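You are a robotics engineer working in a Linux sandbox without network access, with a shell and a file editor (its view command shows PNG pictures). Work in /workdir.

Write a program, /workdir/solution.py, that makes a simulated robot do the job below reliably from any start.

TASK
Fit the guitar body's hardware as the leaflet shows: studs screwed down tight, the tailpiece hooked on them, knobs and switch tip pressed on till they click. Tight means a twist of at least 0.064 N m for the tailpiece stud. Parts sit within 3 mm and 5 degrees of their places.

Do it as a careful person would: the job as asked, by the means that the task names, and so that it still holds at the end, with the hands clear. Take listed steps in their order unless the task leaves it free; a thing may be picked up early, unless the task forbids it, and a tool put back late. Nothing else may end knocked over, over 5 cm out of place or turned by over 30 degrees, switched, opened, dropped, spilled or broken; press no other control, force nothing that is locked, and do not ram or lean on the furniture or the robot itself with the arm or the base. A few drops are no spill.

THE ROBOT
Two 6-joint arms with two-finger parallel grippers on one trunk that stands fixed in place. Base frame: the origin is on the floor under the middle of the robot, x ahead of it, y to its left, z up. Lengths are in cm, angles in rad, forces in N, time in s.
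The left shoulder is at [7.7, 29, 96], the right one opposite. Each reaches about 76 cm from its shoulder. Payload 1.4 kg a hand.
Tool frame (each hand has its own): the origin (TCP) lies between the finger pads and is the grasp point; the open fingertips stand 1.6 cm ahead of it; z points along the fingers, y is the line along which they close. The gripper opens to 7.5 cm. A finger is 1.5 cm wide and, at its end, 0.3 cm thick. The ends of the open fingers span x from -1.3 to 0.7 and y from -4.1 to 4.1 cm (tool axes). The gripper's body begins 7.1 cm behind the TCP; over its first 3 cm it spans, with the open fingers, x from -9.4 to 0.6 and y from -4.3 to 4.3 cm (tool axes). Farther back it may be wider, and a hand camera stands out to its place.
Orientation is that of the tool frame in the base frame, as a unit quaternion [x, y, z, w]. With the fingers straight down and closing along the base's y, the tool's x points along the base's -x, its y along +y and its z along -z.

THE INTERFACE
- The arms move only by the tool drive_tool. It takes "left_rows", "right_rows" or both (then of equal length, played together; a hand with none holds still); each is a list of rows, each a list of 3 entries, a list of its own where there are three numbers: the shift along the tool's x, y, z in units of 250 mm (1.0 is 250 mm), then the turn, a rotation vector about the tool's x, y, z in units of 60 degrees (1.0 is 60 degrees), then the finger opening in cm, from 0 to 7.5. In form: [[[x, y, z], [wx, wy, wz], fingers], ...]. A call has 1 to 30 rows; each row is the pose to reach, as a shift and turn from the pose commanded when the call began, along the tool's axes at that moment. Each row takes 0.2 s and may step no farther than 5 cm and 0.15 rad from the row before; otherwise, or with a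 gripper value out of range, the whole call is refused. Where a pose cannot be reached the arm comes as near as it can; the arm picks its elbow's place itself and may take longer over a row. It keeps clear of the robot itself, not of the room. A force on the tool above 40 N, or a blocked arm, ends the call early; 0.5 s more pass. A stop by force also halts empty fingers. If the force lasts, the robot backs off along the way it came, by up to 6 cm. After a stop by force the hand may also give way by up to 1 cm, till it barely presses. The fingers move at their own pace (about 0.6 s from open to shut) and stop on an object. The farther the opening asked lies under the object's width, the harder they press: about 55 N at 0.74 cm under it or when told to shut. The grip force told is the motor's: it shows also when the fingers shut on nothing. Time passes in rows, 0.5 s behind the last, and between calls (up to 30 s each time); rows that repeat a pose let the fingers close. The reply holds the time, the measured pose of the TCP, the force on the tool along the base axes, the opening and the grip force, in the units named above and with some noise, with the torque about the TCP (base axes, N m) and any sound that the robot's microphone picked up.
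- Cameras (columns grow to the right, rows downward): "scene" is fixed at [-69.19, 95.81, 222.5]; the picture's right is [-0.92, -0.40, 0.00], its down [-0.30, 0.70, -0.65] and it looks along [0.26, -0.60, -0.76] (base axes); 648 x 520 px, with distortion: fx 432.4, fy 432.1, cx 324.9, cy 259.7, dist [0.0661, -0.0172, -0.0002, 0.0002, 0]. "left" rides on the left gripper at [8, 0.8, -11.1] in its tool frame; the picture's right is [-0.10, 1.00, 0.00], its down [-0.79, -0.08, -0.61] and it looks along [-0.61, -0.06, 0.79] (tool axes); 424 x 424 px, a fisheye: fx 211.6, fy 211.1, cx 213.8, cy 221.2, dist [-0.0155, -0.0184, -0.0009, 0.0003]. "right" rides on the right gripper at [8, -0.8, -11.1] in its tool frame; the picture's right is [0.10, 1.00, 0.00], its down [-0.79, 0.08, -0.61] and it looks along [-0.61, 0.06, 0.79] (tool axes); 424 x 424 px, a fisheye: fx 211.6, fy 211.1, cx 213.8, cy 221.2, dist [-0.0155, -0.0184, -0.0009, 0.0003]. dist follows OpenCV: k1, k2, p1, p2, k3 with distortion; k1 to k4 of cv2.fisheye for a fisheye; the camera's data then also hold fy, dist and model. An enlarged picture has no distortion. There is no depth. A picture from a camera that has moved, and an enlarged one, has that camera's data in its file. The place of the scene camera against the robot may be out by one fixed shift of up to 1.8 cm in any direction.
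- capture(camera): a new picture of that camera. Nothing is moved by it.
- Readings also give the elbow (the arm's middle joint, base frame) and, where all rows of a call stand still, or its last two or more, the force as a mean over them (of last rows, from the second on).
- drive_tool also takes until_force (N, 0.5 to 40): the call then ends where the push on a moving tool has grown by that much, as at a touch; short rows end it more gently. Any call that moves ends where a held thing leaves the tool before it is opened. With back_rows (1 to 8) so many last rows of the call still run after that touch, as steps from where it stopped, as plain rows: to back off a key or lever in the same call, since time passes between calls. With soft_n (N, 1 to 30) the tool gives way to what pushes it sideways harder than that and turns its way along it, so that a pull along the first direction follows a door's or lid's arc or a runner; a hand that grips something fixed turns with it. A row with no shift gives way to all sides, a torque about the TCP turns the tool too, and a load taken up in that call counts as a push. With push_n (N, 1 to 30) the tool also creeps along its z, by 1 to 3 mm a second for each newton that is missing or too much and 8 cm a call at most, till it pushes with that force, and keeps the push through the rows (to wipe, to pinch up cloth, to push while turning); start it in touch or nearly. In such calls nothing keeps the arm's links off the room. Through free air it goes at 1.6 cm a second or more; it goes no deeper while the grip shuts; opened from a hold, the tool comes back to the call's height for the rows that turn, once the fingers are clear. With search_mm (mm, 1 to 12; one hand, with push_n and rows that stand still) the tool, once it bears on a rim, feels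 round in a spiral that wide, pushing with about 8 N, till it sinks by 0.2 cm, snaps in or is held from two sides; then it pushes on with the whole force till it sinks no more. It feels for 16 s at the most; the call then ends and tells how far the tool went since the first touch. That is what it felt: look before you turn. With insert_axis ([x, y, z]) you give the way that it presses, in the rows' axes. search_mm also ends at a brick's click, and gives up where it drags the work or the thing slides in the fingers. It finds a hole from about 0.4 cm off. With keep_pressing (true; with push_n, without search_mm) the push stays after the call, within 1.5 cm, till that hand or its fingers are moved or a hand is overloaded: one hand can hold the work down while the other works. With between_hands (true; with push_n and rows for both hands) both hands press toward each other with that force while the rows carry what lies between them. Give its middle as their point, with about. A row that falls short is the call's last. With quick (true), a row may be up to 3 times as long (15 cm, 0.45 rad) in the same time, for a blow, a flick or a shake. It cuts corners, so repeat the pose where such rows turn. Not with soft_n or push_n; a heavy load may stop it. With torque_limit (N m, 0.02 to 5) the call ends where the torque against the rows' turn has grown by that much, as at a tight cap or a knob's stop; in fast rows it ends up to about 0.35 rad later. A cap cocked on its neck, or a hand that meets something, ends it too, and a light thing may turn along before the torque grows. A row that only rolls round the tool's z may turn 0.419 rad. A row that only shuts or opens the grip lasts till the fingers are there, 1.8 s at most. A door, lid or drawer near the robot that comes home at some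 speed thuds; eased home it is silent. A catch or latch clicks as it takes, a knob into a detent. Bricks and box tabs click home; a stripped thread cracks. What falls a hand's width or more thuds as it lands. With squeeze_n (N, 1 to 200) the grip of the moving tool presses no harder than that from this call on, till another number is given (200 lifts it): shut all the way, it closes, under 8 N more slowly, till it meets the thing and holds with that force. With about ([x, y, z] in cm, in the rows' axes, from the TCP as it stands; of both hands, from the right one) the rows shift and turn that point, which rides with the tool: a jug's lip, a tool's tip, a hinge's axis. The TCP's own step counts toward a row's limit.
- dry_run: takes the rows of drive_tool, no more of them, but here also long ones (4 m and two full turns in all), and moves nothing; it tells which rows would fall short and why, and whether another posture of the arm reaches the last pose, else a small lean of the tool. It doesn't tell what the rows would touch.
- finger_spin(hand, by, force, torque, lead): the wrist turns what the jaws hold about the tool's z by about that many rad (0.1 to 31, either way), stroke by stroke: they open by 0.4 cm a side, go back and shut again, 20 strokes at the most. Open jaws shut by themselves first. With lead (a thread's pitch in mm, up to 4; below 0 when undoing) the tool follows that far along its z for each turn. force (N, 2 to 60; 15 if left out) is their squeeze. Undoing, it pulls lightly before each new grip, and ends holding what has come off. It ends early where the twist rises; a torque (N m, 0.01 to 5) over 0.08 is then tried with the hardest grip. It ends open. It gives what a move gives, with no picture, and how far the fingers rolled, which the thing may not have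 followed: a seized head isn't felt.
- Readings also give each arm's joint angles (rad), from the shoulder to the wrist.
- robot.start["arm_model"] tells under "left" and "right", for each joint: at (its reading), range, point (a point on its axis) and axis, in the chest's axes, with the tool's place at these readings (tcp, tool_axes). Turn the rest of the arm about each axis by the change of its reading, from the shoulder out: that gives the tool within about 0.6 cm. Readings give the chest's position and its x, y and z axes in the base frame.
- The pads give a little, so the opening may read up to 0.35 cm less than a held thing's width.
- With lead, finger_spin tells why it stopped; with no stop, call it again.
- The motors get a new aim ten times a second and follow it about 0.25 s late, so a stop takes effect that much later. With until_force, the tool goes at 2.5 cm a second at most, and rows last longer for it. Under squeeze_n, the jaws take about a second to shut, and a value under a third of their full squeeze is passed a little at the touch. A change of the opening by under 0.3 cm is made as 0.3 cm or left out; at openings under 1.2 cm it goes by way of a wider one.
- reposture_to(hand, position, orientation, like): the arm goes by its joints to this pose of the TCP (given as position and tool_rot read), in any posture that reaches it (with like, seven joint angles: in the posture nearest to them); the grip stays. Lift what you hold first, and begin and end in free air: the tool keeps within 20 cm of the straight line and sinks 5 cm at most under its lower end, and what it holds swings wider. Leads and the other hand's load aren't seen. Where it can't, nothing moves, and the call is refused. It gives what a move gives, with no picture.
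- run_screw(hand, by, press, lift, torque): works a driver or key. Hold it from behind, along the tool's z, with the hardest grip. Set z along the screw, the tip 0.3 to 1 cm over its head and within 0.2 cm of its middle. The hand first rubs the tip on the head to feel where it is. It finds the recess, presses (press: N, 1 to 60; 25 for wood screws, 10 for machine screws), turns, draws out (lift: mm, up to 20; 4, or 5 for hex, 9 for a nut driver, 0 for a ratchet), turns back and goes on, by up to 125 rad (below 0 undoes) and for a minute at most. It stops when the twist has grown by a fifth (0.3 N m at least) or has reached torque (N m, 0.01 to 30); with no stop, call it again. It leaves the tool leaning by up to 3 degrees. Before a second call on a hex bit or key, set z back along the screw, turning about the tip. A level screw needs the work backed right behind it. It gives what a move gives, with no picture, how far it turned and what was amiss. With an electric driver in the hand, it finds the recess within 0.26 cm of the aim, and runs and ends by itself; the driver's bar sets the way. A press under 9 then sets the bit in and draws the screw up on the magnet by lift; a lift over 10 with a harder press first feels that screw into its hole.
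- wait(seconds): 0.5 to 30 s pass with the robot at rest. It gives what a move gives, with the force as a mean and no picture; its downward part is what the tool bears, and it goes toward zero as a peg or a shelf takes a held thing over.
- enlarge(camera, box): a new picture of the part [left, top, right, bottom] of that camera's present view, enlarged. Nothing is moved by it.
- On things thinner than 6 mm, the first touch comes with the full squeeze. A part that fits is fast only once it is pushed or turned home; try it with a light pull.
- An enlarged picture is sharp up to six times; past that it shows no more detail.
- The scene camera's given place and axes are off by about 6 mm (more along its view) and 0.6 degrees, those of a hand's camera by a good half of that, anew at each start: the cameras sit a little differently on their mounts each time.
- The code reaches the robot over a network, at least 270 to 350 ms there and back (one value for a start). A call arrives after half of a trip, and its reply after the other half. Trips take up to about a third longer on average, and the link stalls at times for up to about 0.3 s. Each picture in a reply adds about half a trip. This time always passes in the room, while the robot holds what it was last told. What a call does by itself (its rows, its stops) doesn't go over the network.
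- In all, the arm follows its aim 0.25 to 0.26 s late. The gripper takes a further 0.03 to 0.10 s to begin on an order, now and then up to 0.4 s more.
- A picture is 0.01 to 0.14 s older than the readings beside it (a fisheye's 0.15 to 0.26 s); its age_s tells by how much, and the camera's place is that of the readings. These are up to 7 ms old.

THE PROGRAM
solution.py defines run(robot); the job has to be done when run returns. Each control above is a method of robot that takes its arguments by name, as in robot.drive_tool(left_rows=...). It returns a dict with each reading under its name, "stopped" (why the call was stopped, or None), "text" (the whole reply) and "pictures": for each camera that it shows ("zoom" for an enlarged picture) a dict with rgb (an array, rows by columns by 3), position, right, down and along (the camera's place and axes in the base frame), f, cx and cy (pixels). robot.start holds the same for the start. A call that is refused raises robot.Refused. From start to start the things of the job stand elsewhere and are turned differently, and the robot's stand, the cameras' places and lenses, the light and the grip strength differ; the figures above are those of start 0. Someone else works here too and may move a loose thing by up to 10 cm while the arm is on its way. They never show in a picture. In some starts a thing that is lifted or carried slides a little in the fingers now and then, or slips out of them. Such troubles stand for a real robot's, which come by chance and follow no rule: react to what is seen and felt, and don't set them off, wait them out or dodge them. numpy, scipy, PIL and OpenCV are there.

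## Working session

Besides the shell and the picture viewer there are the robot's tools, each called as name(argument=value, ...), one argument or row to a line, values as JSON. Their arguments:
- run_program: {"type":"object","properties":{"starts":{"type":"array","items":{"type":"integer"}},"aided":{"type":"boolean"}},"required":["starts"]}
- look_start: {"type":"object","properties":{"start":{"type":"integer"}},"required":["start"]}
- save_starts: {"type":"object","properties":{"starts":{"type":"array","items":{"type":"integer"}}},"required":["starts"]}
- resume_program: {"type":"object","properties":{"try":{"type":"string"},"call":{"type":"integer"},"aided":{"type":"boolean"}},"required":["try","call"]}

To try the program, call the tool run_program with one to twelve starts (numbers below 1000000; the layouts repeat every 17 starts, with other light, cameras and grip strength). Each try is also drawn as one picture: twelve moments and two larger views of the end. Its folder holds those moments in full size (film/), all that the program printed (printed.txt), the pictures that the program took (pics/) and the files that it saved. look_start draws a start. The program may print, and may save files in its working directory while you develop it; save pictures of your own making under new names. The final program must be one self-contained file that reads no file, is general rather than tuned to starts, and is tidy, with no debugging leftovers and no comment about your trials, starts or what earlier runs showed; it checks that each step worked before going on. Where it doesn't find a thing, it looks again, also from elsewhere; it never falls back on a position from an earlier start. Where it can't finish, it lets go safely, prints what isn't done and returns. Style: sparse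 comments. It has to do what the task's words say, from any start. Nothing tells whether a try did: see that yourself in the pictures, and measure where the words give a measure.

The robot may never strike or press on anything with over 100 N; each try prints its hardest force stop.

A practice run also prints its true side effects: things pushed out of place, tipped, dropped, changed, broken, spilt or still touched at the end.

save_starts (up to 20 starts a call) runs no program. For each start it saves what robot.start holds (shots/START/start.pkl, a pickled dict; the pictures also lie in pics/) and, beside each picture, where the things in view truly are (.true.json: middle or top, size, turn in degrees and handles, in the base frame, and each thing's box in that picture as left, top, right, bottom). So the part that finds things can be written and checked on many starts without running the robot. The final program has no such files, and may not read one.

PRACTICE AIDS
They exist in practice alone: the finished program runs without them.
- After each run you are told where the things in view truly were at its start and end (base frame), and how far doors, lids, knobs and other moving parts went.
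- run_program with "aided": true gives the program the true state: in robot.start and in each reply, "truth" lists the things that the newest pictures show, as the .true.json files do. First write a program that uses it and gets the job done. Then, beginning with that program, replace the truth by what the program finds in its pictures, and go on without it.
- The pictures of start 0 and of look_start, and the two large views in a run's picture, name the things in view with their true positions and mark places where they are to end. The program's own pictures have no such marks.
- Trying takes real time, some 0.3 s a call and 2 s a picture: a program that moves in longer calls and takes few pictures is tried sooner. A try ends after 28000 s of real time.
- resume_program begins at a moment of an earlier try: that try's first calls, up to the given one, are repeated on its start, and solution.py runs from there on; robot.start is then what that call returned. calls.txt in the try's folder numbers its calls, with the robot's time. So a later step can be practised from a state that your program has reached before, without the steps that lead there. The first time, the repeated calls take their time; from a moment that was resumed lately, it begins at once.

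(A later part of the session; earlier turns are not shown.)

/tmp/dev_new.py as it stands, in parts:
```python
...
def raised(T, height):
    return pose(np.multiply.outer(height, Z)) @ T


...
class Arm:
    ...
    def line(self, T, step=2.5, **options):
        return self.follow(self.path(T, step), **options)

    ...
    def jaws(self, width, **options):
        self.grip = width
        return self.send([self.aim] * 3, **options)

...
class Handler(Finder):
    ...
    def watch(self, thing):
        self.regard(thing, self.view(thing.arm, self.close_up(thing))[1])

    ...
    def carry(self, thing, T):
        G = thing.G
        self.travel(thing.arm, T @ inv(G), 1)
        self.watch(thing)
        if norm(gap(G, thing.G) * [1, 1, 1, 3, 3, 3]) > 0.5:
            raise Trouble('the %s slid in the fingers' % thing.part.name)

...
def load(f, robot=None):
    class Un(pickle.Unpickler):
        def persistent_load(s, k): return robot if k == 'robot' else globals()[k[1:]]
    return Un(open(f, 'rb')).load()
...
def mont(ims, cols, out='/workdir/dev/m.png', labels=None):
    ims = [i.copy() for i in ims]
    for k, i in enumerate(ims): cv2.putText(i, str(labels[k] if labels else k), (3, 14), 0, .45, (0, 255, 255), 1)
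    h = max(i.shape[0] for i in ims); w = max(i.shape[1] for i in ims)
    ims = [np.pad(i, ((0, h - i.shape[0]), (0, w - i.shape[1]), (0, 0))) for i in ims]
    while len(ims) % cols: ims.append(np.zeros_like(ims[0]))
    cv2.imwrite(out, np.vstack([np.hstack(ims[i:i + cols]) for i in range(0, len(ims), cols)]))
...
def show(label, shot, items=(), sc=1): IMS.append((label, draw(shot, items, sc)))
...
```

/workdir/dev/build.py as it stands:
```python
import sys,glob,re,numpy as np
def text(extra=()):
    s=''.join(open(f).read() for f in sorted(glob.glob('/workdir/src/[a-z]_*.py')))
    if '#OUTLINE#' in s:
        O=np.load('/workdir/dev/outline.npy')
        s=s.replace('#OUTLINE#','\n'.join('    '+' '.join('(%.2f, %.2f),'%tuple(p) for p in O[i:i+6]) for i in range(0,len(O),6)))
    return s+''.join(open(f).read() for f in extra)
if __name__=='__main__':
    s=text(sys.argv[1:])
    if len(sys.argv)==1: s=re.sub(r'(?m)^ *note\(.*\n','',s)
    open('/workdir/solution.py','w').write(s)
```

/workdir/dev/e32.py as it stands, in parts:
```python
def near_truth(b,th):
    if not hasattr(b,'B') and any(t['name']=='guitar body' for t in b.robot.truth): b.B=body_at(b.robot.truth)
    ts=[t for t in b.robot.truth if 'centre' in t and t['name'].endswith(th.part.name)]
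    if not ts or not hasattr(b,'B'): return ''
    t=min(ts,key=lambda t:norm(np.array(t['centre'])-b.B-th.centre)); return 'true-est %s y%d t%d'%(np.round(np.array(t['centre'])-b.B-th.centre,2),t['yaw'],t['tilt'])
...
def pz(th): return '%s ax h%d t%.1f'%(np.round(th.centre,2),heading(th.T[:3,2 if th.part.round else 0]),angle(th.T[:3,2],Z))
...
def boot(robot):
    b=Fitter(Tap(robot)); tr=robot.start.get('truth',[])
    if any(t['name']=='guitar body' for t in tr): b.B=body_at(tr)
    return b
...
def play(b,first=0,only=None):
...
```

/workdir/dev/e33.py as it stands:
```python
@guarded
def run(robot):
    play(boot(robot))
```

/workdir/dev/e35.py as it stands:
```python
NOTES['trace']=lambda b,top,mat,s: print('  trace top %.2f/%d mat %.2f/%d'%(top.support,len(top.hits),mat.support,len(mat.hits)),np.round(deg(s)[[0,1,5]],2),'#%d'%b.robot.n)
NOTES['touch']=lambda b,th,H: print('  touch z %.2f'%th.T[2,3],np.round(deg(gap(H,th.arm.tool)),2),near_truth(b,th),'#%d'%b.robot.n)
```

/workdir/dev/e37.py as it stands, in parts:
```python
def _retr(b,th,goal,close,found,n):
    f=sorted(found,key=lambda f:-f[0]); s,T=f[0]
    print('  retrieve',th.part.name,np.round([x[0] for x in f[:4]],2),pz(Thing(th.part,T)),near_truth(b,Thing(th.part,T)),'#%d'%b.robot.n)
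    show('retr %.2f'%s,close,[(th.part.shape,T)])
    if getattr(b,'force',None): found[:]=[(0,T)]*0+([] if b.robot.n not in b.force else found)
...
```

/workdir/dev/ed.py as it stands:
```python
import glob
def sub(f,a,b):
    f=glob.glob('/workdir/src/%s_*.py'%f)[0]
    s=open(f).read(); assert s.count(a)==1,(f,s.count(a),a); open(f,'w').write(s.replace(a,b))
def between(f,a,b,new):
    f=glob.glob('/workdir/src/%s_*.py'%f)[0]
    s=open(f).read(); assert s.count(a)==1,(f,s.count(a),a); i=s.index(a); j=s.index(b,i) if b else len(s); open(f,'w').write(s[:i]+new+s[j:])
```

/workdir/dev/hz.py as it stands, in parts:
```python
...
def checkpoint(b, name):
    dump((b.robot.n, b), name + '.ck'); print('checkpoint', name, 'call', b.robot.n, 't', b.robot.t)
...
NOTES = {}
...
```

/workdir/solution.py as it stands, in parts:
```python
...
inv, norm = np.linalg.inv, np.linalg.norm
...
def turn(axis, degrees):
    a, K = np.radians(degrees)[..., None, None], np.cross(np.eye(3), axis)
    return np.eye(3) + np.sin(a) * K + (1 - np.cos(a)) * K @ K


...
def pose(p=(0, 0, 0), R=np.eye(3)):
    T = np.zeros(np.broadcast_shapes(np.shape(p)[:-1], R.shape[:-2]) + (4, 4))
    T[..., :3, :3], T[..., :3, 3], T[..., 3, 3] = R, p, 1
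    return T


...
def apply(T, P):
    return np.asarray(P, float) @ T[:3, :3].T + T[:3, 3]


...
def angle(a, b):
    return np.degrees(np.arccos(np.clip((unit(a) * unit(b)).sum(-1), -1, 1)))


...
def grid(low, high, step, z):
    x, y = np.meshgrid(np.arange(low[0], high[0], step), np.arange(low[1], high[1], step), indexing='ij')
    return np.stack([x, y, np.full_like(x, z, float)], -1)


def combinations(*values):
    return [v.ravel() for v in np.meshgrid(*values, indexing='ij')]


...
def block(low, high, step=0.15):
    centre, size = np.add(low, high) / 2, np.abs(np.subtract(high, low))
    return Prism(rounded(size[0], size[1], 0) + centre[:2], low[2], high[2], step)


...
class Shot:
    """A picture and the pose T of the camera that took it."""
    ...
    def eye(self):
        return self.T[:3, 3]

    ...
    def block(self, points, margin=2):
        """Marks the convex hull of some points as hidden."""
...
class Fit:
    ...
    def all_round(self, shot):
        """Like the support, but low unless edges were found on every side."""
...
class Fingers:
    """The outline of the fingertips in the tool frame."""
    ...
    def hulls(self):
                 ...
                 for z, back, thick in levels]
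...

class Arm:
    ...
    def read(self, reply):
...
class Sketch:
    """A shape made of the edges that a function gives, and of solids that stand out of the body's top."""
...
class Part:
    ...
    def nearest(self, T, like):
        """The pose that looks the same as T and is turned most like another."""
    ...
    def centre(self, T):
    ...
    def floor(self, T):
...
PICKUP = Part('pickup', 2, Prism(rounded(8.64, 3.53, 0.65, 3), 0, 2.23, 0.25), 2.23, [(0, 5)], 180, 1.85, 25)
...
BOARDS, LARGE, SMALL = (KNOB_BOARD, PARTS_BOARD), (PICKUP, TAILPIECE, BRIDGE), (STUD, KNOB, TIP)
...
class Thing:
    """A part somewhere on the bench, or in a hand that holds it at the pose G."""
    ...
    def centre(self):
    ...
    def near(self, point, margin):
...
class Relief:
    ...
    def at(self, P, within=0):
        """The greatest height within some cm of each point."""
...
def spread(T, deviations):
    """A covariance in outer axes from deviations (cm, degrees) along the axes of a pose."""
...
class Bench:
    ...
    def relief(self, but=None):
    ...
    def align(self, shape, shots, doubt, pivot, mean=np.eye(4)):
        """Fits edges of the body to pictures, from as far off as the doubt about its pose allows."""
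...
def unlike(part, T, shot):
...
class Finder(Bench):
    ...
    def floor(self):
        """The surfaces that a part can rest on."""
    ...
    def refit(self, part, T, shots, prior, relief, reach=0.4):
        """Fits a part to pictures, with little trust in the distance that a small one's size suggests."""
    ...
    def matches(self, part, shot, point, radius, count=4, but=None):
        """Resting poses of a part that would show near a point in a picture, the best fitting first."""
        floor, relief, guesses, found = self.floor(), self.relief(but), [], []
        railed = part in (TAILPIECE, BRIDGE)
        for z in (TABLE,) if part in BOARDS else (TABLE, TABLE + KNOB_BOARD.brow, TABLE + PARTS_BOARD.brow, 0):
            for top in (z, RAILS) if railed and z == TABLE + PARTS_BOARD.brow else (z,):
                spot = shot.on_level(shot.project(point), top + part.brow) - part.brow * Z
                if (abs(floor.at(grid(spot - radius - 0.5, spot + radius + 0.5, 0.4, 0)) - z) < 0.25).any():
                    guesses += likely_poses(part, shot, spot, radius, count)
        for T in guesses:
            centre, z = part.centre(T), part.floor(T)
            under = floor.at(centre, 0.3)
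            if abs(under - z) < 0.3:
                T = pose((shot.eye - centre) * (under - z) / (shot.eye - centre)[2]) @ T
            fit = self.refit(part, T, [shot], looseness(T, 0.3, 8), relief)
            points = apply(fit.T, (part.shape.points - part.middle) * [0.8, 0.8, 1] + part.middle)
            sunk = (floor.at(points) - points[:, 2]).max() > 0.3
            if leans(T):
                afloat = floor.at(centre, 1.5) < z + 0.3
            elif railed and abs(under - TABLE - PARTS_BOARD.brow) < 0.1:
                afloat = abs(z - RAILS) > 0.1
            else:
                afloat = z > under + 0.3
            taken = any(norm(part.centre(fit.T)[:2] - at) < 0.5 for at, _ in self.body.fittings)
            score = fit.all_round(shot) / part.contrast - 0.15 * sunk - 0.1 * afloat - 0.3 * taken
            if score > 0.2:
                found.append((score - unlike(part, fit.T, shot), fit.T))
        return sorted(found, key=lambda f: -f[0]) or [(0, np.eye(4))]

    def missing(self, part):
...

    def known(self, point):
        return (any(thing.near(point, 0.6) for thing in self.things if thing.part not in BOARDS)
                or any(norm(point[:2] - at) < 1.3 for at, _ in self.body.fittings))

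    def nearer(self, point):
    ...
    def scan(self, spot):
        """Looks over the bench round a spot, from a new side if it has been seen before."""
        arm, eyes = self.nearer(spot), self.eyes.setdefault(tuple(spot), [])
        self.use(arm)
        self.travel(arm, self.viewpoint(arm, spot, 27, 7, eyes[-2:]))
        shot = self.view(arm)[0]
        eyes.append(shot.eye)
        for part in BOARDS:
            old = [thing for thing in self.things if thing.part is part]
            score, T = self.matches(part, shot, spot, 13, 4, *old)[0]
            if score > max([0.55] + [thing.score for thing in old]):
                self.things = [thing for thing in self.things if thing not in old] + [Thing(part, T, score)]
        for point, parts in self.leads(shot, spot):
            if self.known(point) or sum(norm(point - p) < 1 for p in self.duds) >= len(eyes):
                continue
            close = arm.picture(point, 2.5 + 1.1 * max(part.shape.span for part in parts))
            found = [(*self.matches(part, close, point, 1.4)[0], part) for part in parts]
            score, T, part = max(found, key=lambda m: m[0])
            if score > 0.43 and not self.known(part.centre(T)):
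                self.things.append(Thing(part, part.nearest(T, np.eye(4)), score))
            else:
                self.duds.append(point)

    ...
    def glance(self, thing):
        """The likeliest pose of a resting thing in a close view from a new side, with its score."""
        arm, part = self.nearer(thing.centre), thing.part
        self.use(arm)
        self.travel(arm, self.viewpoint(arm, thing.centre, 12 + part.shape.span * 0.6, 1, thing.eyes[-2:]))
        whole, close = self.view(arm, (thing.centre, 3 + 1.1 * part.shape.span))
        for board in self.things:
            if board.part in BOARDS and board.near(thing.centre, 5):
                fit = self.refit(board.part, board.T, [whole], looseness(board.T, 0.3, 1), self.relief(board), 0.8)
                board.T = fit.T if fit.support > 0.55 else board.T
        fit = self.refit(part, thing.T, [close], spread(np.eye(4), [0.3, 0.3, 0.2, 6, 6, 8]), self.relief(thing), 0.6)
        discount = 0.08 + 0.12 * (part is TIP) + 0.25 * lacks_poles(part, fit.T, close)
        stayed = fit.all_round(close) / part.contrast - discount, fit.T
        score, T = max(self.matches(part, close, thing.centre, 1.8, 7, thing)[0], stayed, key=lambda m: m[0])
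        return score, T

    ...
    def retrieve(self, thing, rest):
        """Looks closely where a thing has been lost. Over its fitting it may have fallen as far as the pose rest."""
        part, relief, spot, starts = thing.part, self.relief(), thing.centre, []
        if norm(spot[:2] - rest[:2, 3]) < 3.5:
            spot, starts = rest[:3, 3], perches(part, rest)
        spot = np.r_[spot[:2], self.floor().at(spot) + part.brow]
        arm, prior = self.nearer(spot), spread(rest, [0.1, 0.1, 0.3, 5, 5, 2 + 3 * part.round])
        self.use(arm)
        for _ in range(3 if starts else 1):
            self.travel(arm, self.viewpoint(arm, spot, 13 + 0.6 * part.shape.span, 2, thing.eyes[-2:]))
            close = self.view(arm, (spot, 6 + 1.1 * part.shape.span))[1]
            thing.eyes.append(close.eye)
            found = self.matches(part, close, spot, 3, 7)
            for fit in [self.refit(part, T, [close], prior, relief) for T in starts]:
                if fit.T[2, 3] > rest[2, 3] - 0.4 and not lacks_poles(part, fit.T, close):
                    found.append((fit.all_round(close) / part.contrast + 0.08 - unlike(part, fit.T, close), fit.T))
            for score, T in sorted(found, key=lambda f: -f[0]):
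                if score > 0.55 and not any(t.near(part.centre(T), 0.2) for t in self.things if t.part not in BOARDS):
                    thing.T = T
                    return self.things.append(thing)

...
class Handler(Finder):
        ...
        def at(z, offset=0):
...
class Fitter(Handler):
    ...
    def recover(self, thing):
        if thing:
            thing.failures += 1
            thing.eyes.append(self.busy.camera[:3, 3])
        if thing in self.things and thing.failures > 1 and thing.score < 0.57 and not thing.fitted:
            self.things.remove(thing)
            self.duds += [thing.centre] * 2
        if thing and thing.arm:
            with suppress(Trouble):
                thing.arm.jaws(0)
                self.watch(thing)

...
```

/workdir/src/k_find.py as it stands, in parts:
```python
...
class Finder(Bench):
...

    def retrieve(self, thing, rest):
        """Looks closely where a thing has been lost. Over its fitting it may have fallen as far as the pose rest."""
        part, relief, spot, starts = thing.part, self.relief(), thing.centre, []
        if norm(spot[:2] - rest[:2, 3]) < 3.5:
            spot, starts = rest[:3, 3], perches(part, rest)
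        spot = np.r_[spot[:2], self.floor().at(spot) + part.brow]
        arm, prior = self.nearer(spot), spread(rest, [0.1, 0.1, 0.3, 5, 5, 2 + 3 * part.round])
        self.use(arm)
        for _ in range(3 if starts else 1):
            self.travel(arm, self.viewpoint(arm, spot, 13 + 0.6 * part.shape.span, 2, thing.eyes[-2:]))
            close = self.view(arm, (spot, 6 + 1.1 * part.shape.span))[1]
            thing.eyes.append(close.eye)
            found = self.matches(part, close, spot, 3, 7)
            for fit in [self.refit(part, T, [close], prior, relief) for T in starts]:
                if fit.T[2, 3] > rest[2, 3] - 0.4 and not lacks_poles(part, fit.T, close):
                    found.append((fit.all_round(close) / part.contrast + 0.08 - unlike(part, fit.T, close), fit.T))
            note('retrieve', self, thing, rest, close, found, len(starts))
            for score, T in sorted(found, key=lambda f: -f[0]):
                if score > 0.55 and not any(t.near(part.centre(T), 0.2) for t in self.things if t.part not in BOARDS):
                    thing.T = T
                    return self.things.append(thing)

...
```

View /tmp/m1.png

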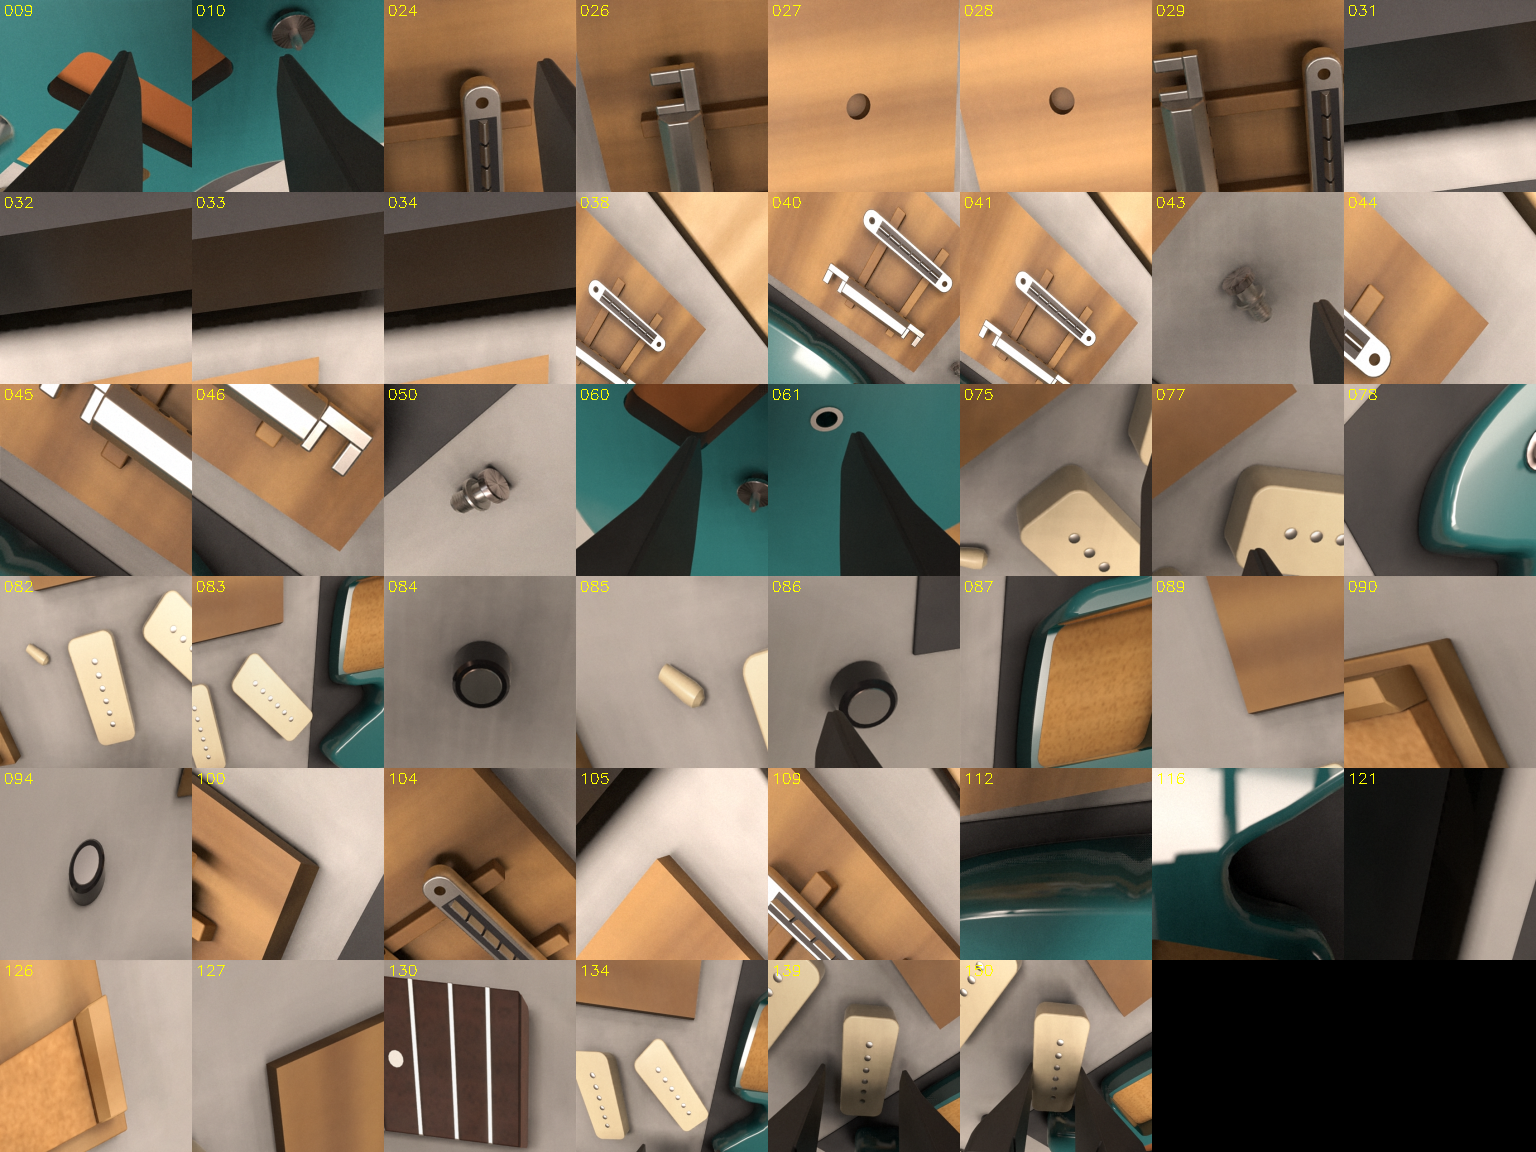

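View /tmp/m2.png

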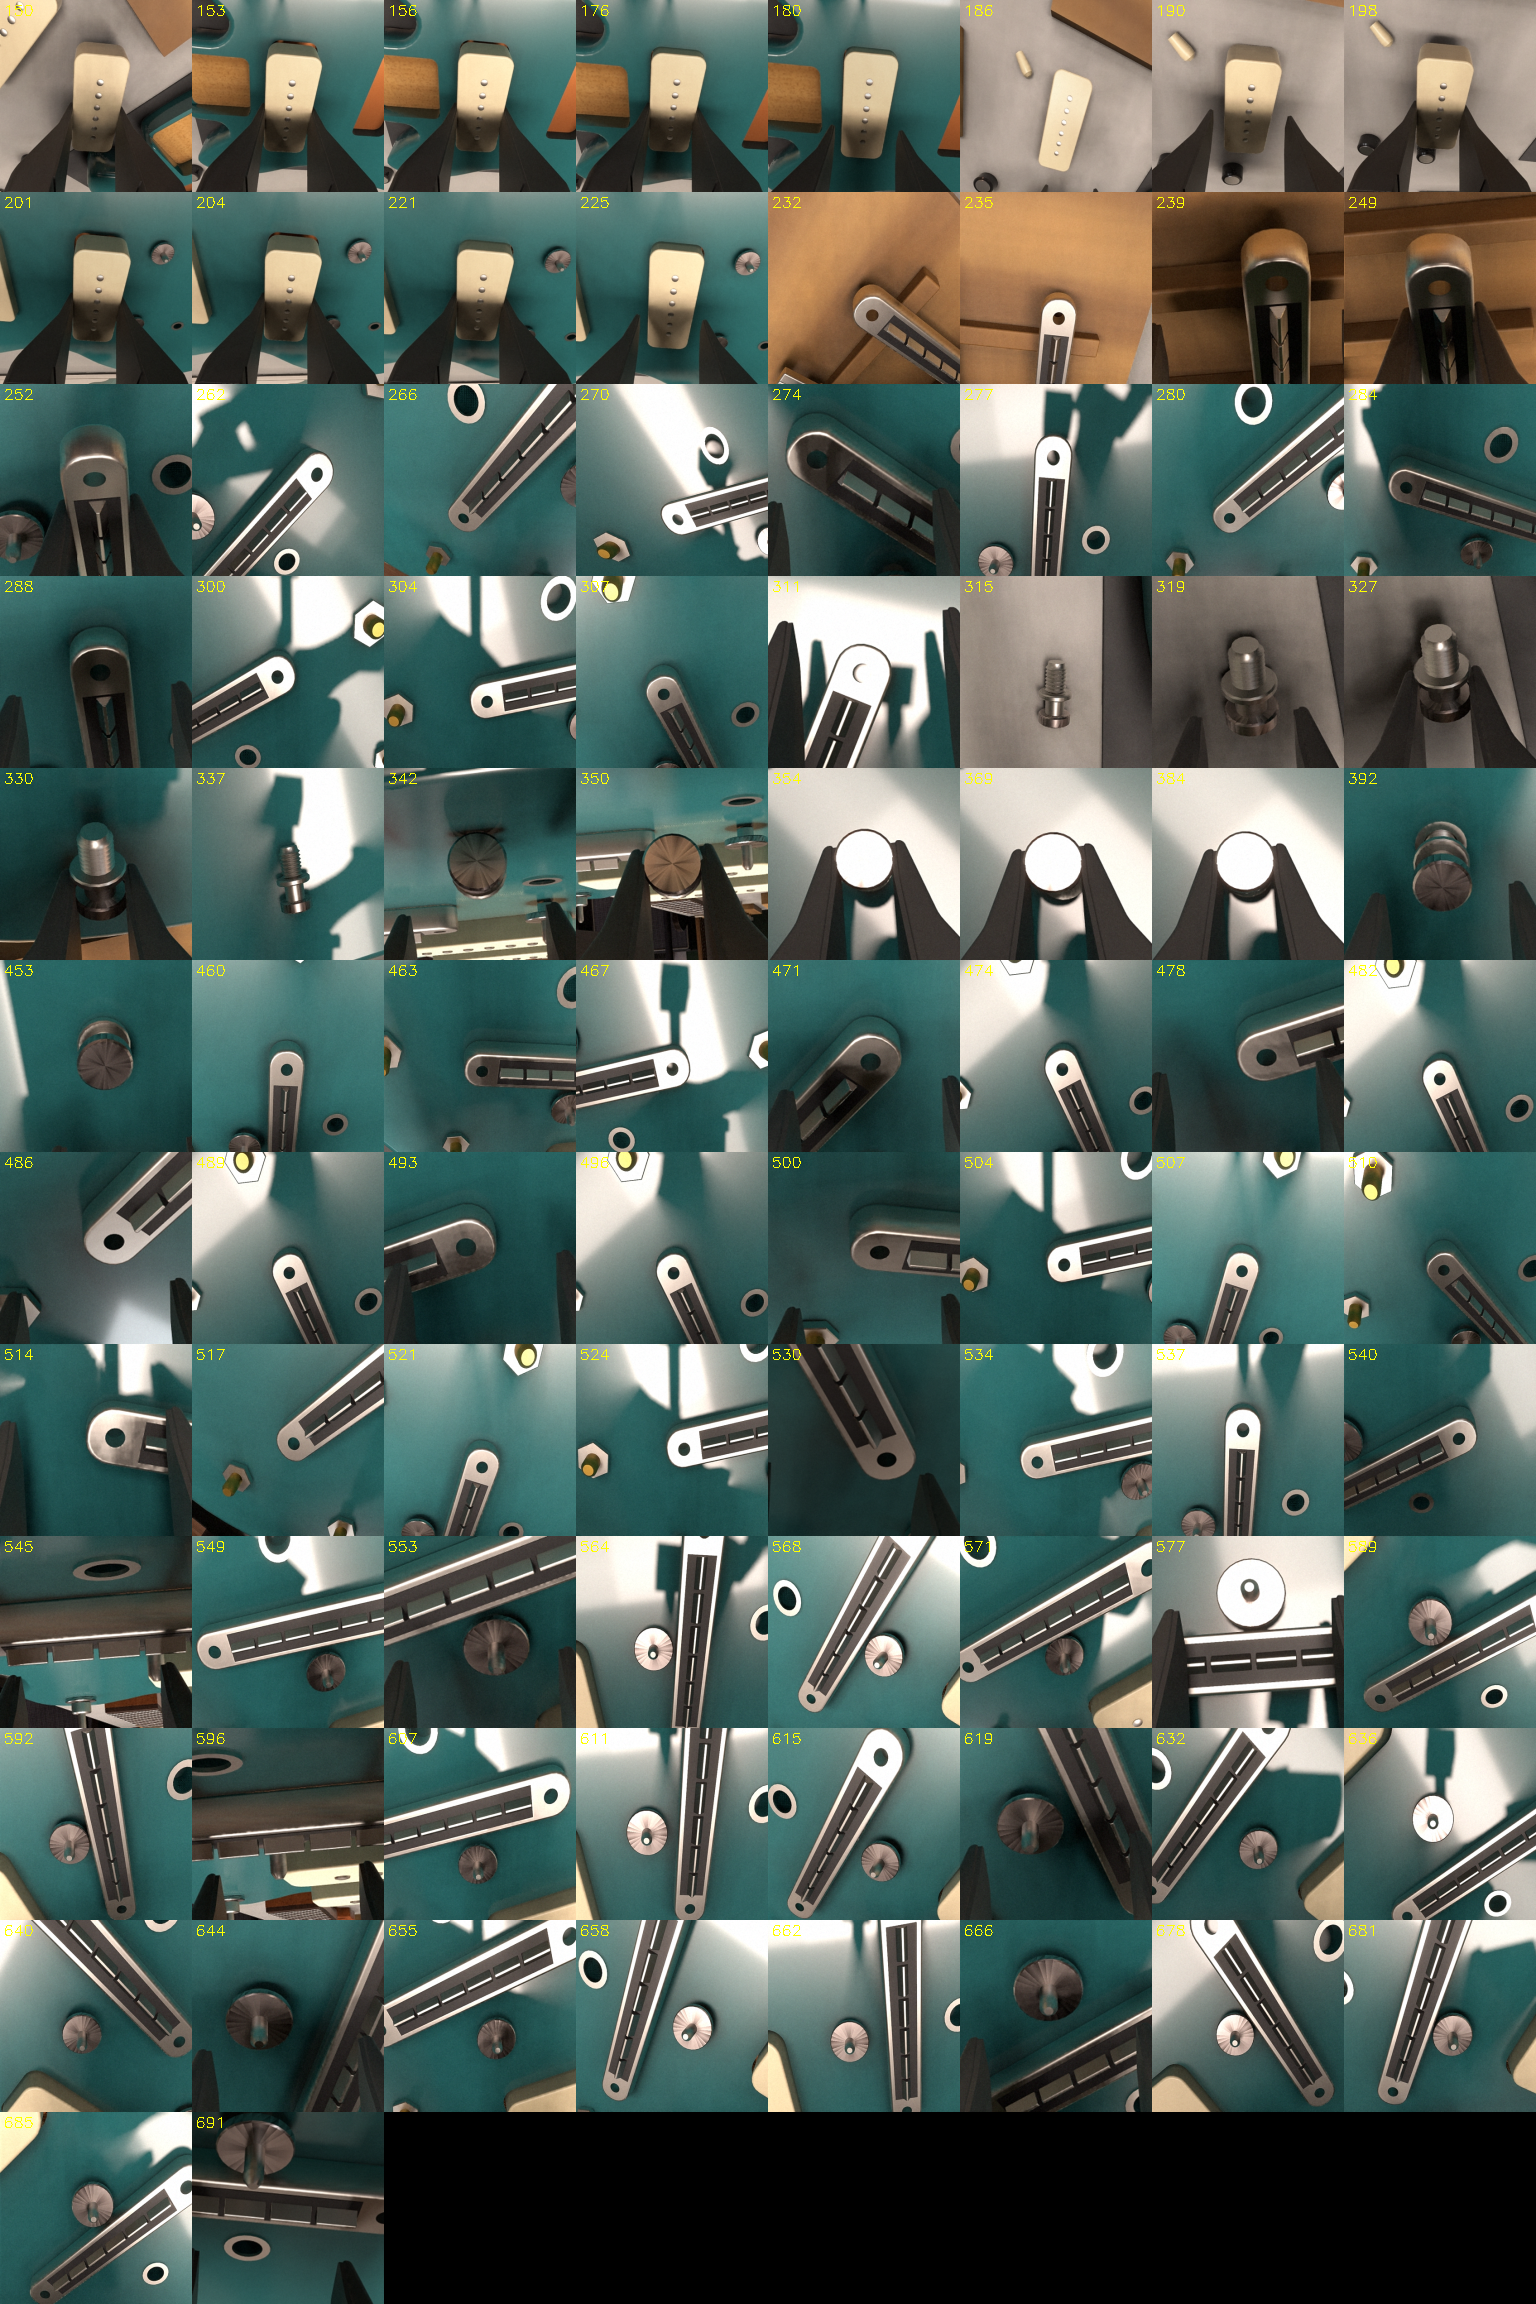

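View /tmp/m3.png

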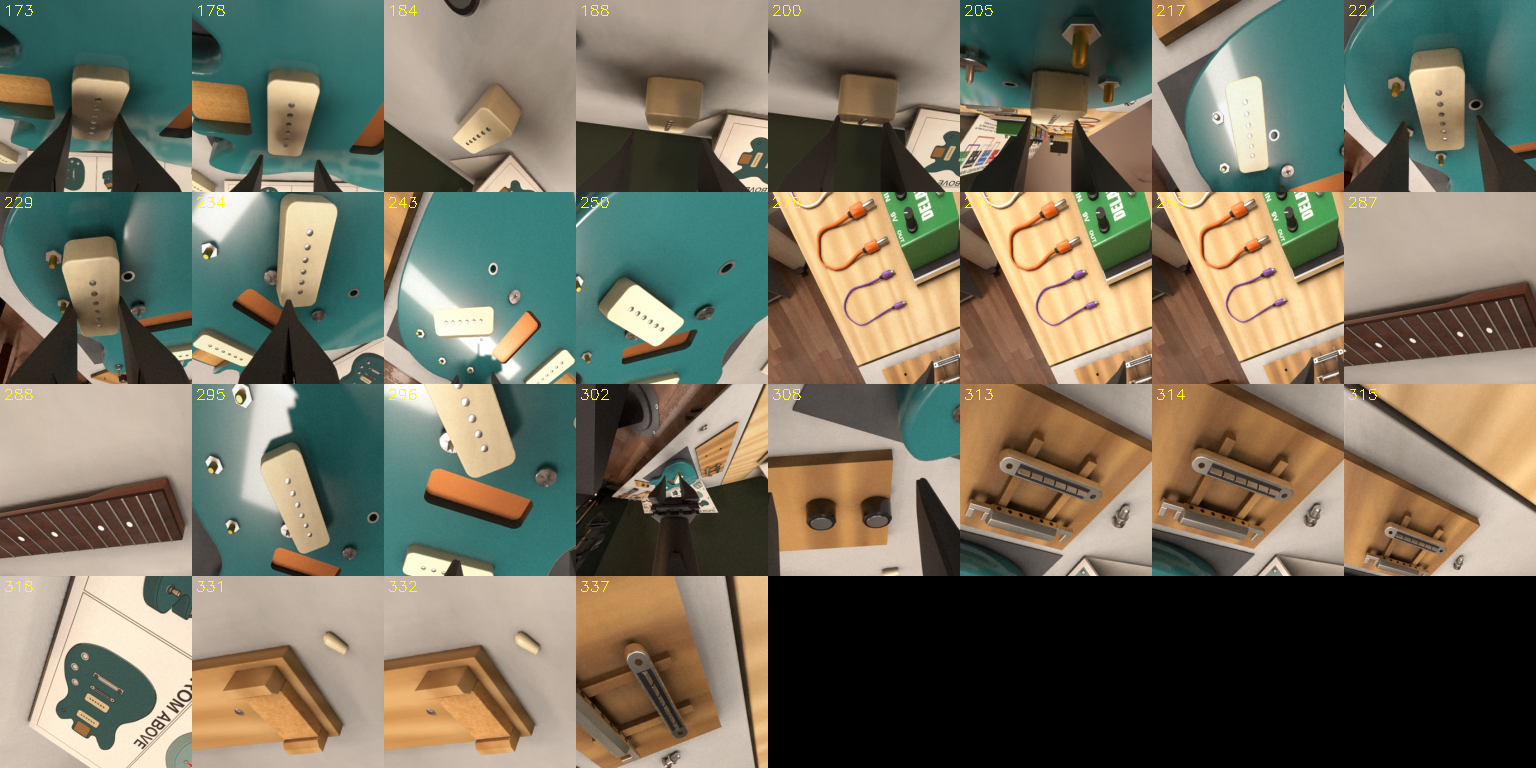

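```bash
cd /workdir; cp -r src dev/src_v3; cd dev; cat > /tmp/e.py <<'E'
from ed import *
sub('k',"""            taken = any(norm(part.centre(fit.T)[:2] - at) < 0.5 for at, _ in self.body.fittings)
""","""            taken = part in SMALL and self.occupied(part.centre(fit.T), but)
""")
sub('k',"""        return sorted(found, key=lambda f: -f[0]) or [(0, np.eye(4))]
""",'''        found.sort(key=lambda f: -f[0])
        if self.lost and part in LARGE and shot.k is None and guesses and all(score < 0.65 for score, _ in found):
            found += [f for T in [T for _, T in found[:2]] + guesses[:1] for f in self.propped(part, T, shot, relief)]
        return sorted(found, key=lambda f: -f[0]) or [(0, np.eye(4))]

    def propped(self, part, T, shot, relief):
        """Poses near T of a long part that has fallen on uneven ground and lies with a side or an end up."""
        ray = shot.eye - part.centre(T)
        ground = relief.at(apply(T, grid(-part.size[:2] / 2 - 0.3, part.size[:2] / 2 + 0.3, 0.3, 0)), 0.2)
        for roll, pitch in zip(*combinations((-25, 0, 25), (-12, 0, 12))) if np.ptp(ground) > 0.3 else ():
            U = T @ pose(part.middle, turn(X, roll) @ turn(Y, pitch)) @ pose(-part.middle)
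            rise = part.floor(T) - part.floor(U) if roll or pitch else ground.max() - part.floor(T)
            U = pose(ray * rise / ray[2]) @ U
            for reach in (0.8, 0.4):
                fit = self.refit(part, U, [shot], spread(U, [0.4, 0.4, 0.4, 8, 5, 4]), relief, reach)
                U = fit.T
            if part.floor(U) > ground.min() - 0.4:
                yield fit.all_round(shot) / part.contrast - 0.1 - unlike(part, U, shot), U

    def occupied(self, point, but=None):
        return (any(norm(point[:2] - at) < 0.5 for at, _ in self.body.fittings)
                or any(t.near(point, 0.1) for t in self.things if t.part in LARGE and t is not but and t.score > 0.5))
''')
sub('k',"""    def known(self, point):
        return (any(thing.near(point, 0.6) for thing in self.things if thing.part not in BOARDS)
                or any(norm(point[:2] - at) < 1.3 for at, _ in self.body.fittings))
""","""    def known(self, point, part):
        return (any(thing.near(point, 0.6) for thing in self.things if thing.part in LARGE + SMALL * (part in SMALL))
                or part in SMALL and any(norm(point[:2] - at) < 1.3 for at, _ in self.body.fittings))

    def add(self, thing):
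        \"\"\"Notes a sighting. What had been taken for a small part may turn out to be an end of a long one.\"\"\"
        covers = thing.part in LARGE and thing.score > 0.5
        self.things = [t for t in self.things
                       if not (covers and t.part in SMALL and t.score < 1 and thing.near(t.centre, 0.6))] + [thing]
""")
sub('k',"if self.known(point) or sum(","if self.known(point, parts[0]) or sum(")
sub('k',"""            if score > 0.43 and not self.known(part.centre(T)):
                self.things.append(Thing(part, part.nearest(T, np.eye(4)), score))
""","""            if score > 0.43 and not self.known(part.centre(T), part):
                self.add(Thing(part, part.nearest(T, np.eye(4)), score))
""")
sub('k',"""        stayed = fit.all_round(close) / part.contrast - discount, fit.T
""","""        discount += 0.3 * (part in SMALL and any(t.near(part.centre(fit.T), 0.1) for t in self.things if t.part in LARGE))
        stayed = fit.all_round(close) / part.contrast - discount, fit.T
""") if 0 else None
sub('k',"for _ in range(3 if starts else 1):","for _ in range(3 if starts else 2):")
sub('k',"(spot, 6 + 1.1 * part.shape.span))[1]","(spot, 7 + 1.1 * part.shape.span))[1]")
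sub('k',"found = self.matches(part, close, spot, 3, 7)","found = self.matches(part, close, spot, 3.8, 7)")
sub('n',"""        if thing in self.things and thing.failures > 1 and thing.score < 0.57 and not thing.fitted:
            self.things.remove(thing)
            self.duds += [thing.centre] * 2
""","""        if thing in self.things and not thing.fitted and not thing.arm:
            if thing.failures > 1 and thing.score < 0.57:
                self.things.remove(thing)
                self.duds += [thing.centre] * 2
            thing.score = min(thing.score, max(thing.score - 0.35, 0.55))
""")
E
PYTHONPATH=$PYTHONPATH:. python3 /tmp/e.py; cd ..; python3 dev/build.py dev/hz.py dev/e32.py dev/e35.py dev/e33.py; grep -n "^def grid" -A6 solution.py; grep -n "^def combinations" -A4 solution.py; grep -n "^class Shot" -A40 solution.py; cat runs/079_start128/pics/243_zoom.json; cat runs/079_start128/pics/242_left.json; ls runs/079_start128/pics | sed -n '/23[0-9]_/,/252_/p' | grep png | tr '\n' ' '; grep -n "^def body_in" -A22 solution.py
```

```text
99:def grid(low, high, step, z):
100-    x, y = np.meshgrid(np.arange(low[0], high[0], step), np.arange(low[1], high[1], step), indexing='ij')
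101-    return np.stack([x, y, np.full_like(x, z, float)], -1)
102-
103-
104-def combinations(*values):
105-    return [v.ravel() for v in np.meshgrid(*values, indexing='ij')]
104:def combinations(*values):
105-    return [v.ravel() for v in np.meshgrid(*values, indexing='ij')]
106-
107-
108-# ---------------------------------------------------------------- shapes
319:class Shot:
320-    """A picture and the pose T of the camera that took it."""
321-
322-    def __init__(self, picture, T):
323-        self.T = T
324-        self.k = np.array(picture['dist']) if picture.get('model') == 'fisheye' else None
325-        self.f = np.array([picture['f'], picture.get('fy', picture['f'])])
326-        self.c = np.array([picture['cx'], picture['cy']]) - (0 if self.k is None else 0.5)
327-        self.rgb = cv2.GaussianBlur(picture['rgb'].astype(np.float32), (0, 0), 0.8)
328-        self.size = np.array(self.rgb.shape[1::-1])
329-        self.seen = np.zeros(self.rgb.shape[:2], np.float32)
330-        self.seen[3:-3, 3:-3] = 1
331-        if self.k is not None:
332-            self.seen *= norm(self.pixels() - self.c, axis=-1) < 0.93 * self.f[0]
333-
334-    @property
335-    def eye(self):
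336-        return self.T[:3, 3]
337-
338-    def pixels(self):
339-        return np.stack(np.meshgrid(np.arange(self.size[0]), np.arange(self.size[1])), -1)
340-
341-    def project(self, P):
342-        C = (np.asarray(P, float) - self.eye) @ self.T[:3, :3]
343-        if self.k is None:
344-            return C[..., :2] / np.maximum(C[..., 2:], 0.05) * self.f + self.c
345-        r = norm(C[..., :2], axis=-1, keepdims=True) + 1e-9
346-        t = np.minimum(np.arctan2(r, C[..., 2:]), 1.6)
347-        return C[..., :2] / r * t * np.polyval(np.r_[self.k[::-1], 1], t * t) * self.f + self.c
348-
349-    def ray(self, u):
350-        x = (np.asarray(u, float) - self.c) / self.f
351-        r = t = norm(x, axis=-1, keepdims=True) + 1e-9
352-        if self.k is None:
353-            t = np.arctan(r)
354-        else:
355-            for _ in range(6):
356-                t = np.minimum(r / np.polyval(np.r_[self.k[::-1], 1], t * t), 1.6)
357-        return np.concatenate([x / r * np.sin(t), np.cos(t)], -1) @ self.T[:3, :3].T
358-
359-    def on_level(self, u, z):
{"position": [46.24, 13.14, 99.57], "right": [0.6391, -0.7684, -0.0331], "down": [-0.6863, -0.5892, 0.4264], "along": [-0.3471, -0.2497, -0.904], "f": 241.1, "cx": 199.2, "cy": 428.6, "age_s": 0.239}{"position": [46.24, 13.14, 99.58], "right": [0.6391, -0.7685, -0.033], "down": [-0.6864, -0.5892, 0.4263], "along": [-0.3471, -0.2498, -0.904], "f": 211.6, "cx": 213.8, "cy": 221.2, "fy": 211.1, "dist": [-0.0155, -0.0184, -0.0009, 0.0003], "model": "fisheye", "age_s": 0.247}233_left.png 234_zoom.png 240_left.png 242_left.png 243_zoom.png 245_left.png 247_left.png 249_left.png 250_zoom.png 866:def body_in(shot, body):
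867-    """Where the body's plan best covers the teal of a picture, and how much of it does."""
868-    P = grid(shot.eye[:2] - 60, shot.eye[:2] + 60, 0.6, 0)
869-    u = shot.project(P)
870-    dull = sample(shot.rgb, u).min(-1) < 215
871-    votes = (np.where(sample(shot.teal(), u) > 28, 1, -0.6 * dull) * shot.shows(P)).astype(np.float32)
872-    local, best = grid([-24, -24], [24.1, 24.1], 0.6, 0), (0, None)
873-    for yaw in range(-180, 180, 5):
874-        inside = body.covers(local @ turn(Z, yaw)).astype(np.float32)
875-        plan = 2 * inside - cv2.dilate(inside, np.ones((9, 9)))
876-        score = cv2.matchTemplate(votes, plan, cv2.TM_CCORR) / inside.sum()
877-        i, j = np.unravel_index(score.argmax(), score.shape)
878-        if score[i, j] > best[0]:
879-            best = score[i, j], pose(P[i + 40, j + 40], turn(Z, yaw))
880-    return best
881-
882-
883-# ---------------------------------------------------------------- the parts
884-# A part's frame has its origin in the middle of the end that goes down, and z up as fitted.
885-
886-def tailpiece_shape():
887-    section = [(-0.85, 0), (0.85, 0), (0.85, 0.8), (0.36, 1.35), (-0.42, 1.35), (-0.85, 0.8)]
888-    ears = [block([side * x0, y0, 0.2], [side * x1, y1, 0.68]) for side in (-1, 1)
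```

```bash
cd /workdir; ls shots | head -3; cat > /tmp/t.py <<'E'
import sys,json,pickle,glob,time,numpy as np,cv2
from PIL import Image
G={'__name__':'s'}; exec(open('/workdir/solution.py').read(),G); globals().update({k:v for k,v in G.items() if not k.startswith('__')})
class R:
    start=pickle.load(open(sorted(glob.glob('/workdir/shots/*/start.pkl'))[0],'rb'))
    Refused=Exception
def pic(run,n):
    f=glob.glob('/workdir/runs/%s/pics/%03d_*.png'%(run,n))[0]; p=json.load(open(f[:-4]+'.json')); p['rgb']=np.array(Image.open(f).convert('RGB')); return p
def cam(b,p,B):
    T=pose(np.array(p['position'])-B,np.array([p['right'],p['down'],p['along']]).T); u,_,v=np.linalg.svd(T[:3,:3]); T[:3,:3]=u@v
    s=Shot(p,T); tool=T@inv(b.left.mount)
    for h in Fingers(7.5).hulls()+Fingers(0).hulls(): s.block(apply(tool,h),3)
    for d in ([1.5,1.5,1,4,4,4],[.4,.4,.4,1,1,1]):
        fit=b.align(Sketch(b.body.edges),[s],spread(np.eye(4),d),T[:3,3]); s.T=inv(fit.T)@s.T
    return s,fit.support
if __name__=='__main__':
    b=Fitter(R()); b.lost=8; t=Thing(PICKUP,b.seats[0].goal,1.5); t.fitted=True; b.things=[t]
    run='079_start128'; B=np.array([49.5,8.05,78.4])
    for w,z,r,c in ((233,234,3.8,7),(242,243,3.8,7),(249,250,1.4,4),(294,295,1.4,4)):
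        while not glob.glob('/workdir/runs/%s/pics/%03d_[lr]*.png'%(run,w)): w-=1
        s,sup=cam(b,pic(run,w),B); close=Shot(pic(run,z),s.T)
        for spot in ([-3.7,7.6,2.23],[-1.7,5.6,2.23])[:1+(r>2)]:
            t0=time.time(); f=b.matches(PICKUP,close,np.array(spot),r,c)
            print(w,z,'%.2f'%sup,[(round(float(x[0]),2),np.round(PICKUP.centre(x[1]),1),int(angle(x[1][:3,2],Z))) for x in f[:4]],'%.1fs'%(time.time()-t0))
            show('%d %.2f'%(z,f[0][0]),close,[(PICKUP.shape,f[0][1])])
    mont([i[1] for i in G['IMS']],3,'/tmp/m.png',[i[0] for i in G['IMS']])
E
python3 /tmp/t.py
```

```text
0
1
10
233 234 0.55 [(0.71, array([-3.6,  7.7,  1.5]), 9), (0.71, array([-3.6,  7.7,  1.5]), 9), (0.71, array([-3.6,  7.7,  1.5]), 9), (0.71, array([-3.6,  7.7,  1.5]), 9)] 0.8s
233 234 0.55 [(0.71, array([-3.6,  7.7,  1.5]), 9), (0.71, array([-3.6,  7.7,  1.5]), 9), (0.71, array([-3.6,  7.7,  1.5]), 9), (0.71, array([-3.6,  7.7,  1.5]), 9)] 0.8s
242 243 0.59 [(0.57, array([-3.6,  7.7,  1.4]), 8), (0.57, array([-3.6,  7.7,  1.4]), 8), (0.57, array([-3.6,  7.7,  1.4]), 8), (0.57, array([-3.6,  7.7,  1.4]), 8)] 0.7s
242 243 0.59 [(0.57, array([-3.6,  7.7,  1.4]), 8), (0.57, array([-3.6,  7.7,  1.4]), 8), (0.57, array([-3.6,  7.7,  1.4]), 8), (0.57, array([-3.6,  7.7,  1.4]), 8)] 1.0s
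249 250 0.56 [(0.77, array([-3.7,  7.7,  1.6]), 9), (0.77, array([-3.7,  7.7,  1.6]), 9), (0.77, array([-3.7,  7.7,  1.6]), 9), (0.77, array([-3.7,  7.7,  1.6]), 9)] 0.4s
294 295 0.62 [(0.71, array([-3.6,  7.7,  1.5]), 9), (0.71, array([-3.6,  7.7,  1.5]), 9), (0.71, array([-3.6,  7.7,  1.5]), 9), (0.71, array([-3.6,  7.7,  1.5]), 9)] 0.6s
```

View /tmp/m.png

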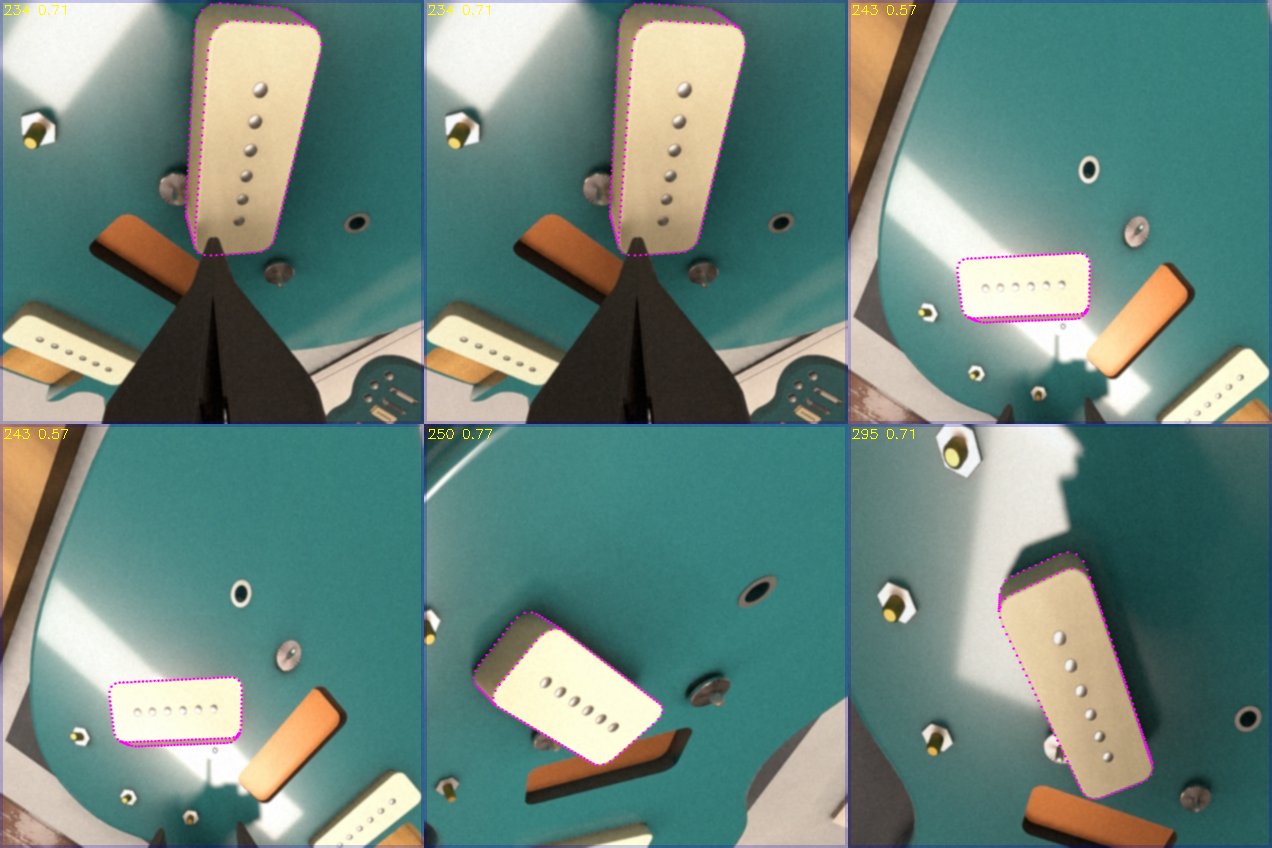

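```bash
cd /workdir/dev; cat > e38.py <<'E'
def _retr(b,th,goal,close,found,n):
    f=sorted(found,key=lambda f:-f[0]); s,T=f[0]
    print('  retrieve',th.part.name,np.round([x[0] for x in f[:4]],2),pz(Thing(th.part,T)),near_truth(b,Thing(th.part,T)),'#%d'%b.robot.n)
    show('retr %.2f'%s,close,[(th.part.shape,T)])
NOTES['retrieve']=_retr
LIMIT=9
DROPS={0:[(-6.5,-12.2,3.0,0)],1:[(1,-6.6,2.5,15)],5:[(-2.5,4.5,3.0,20)]}
_feed0=Handler.feed
def _feed2(b,th,goal):
    k=[s.thing for s in b.seats].index(th)
    if not DROPS.get(k): return _feed0(b,th,goal)
    x,y,z,yaw=DROPS[k].pop(0); arm=th.arm
    b.carry(th,pose([x,y,z],turn(Z,yaw)@goal[:3,:3]))
    print('DROP',k,th.part.name); checkpoint(b,'d%d'%k)
    arm.held=None; arm.jaws(min(th.width+1.5,7.5)); arm.line(raised(arm.tool,3)); arm.held=th; arm.jaws(0)
    b.shaken=False; b.watch(th)
Handler.feed=_feed2
_add=Finder.add
def _add2(b,t):
    n=len(b.things); _add(b,t); print('   add',t.part.name,'%.2f'%t.score,np.round(t.centre,1),'dropped',n+1-len(b.things))
Finder.add=_add2
@guarded
def run(robot):
    play(boot(robot),0,{0,1,5})
E
cd ..; python3 dev/build.py dev/hz.py dev/e32.py dev/e35.py dev/e38.py
```

```text
(no output)
```

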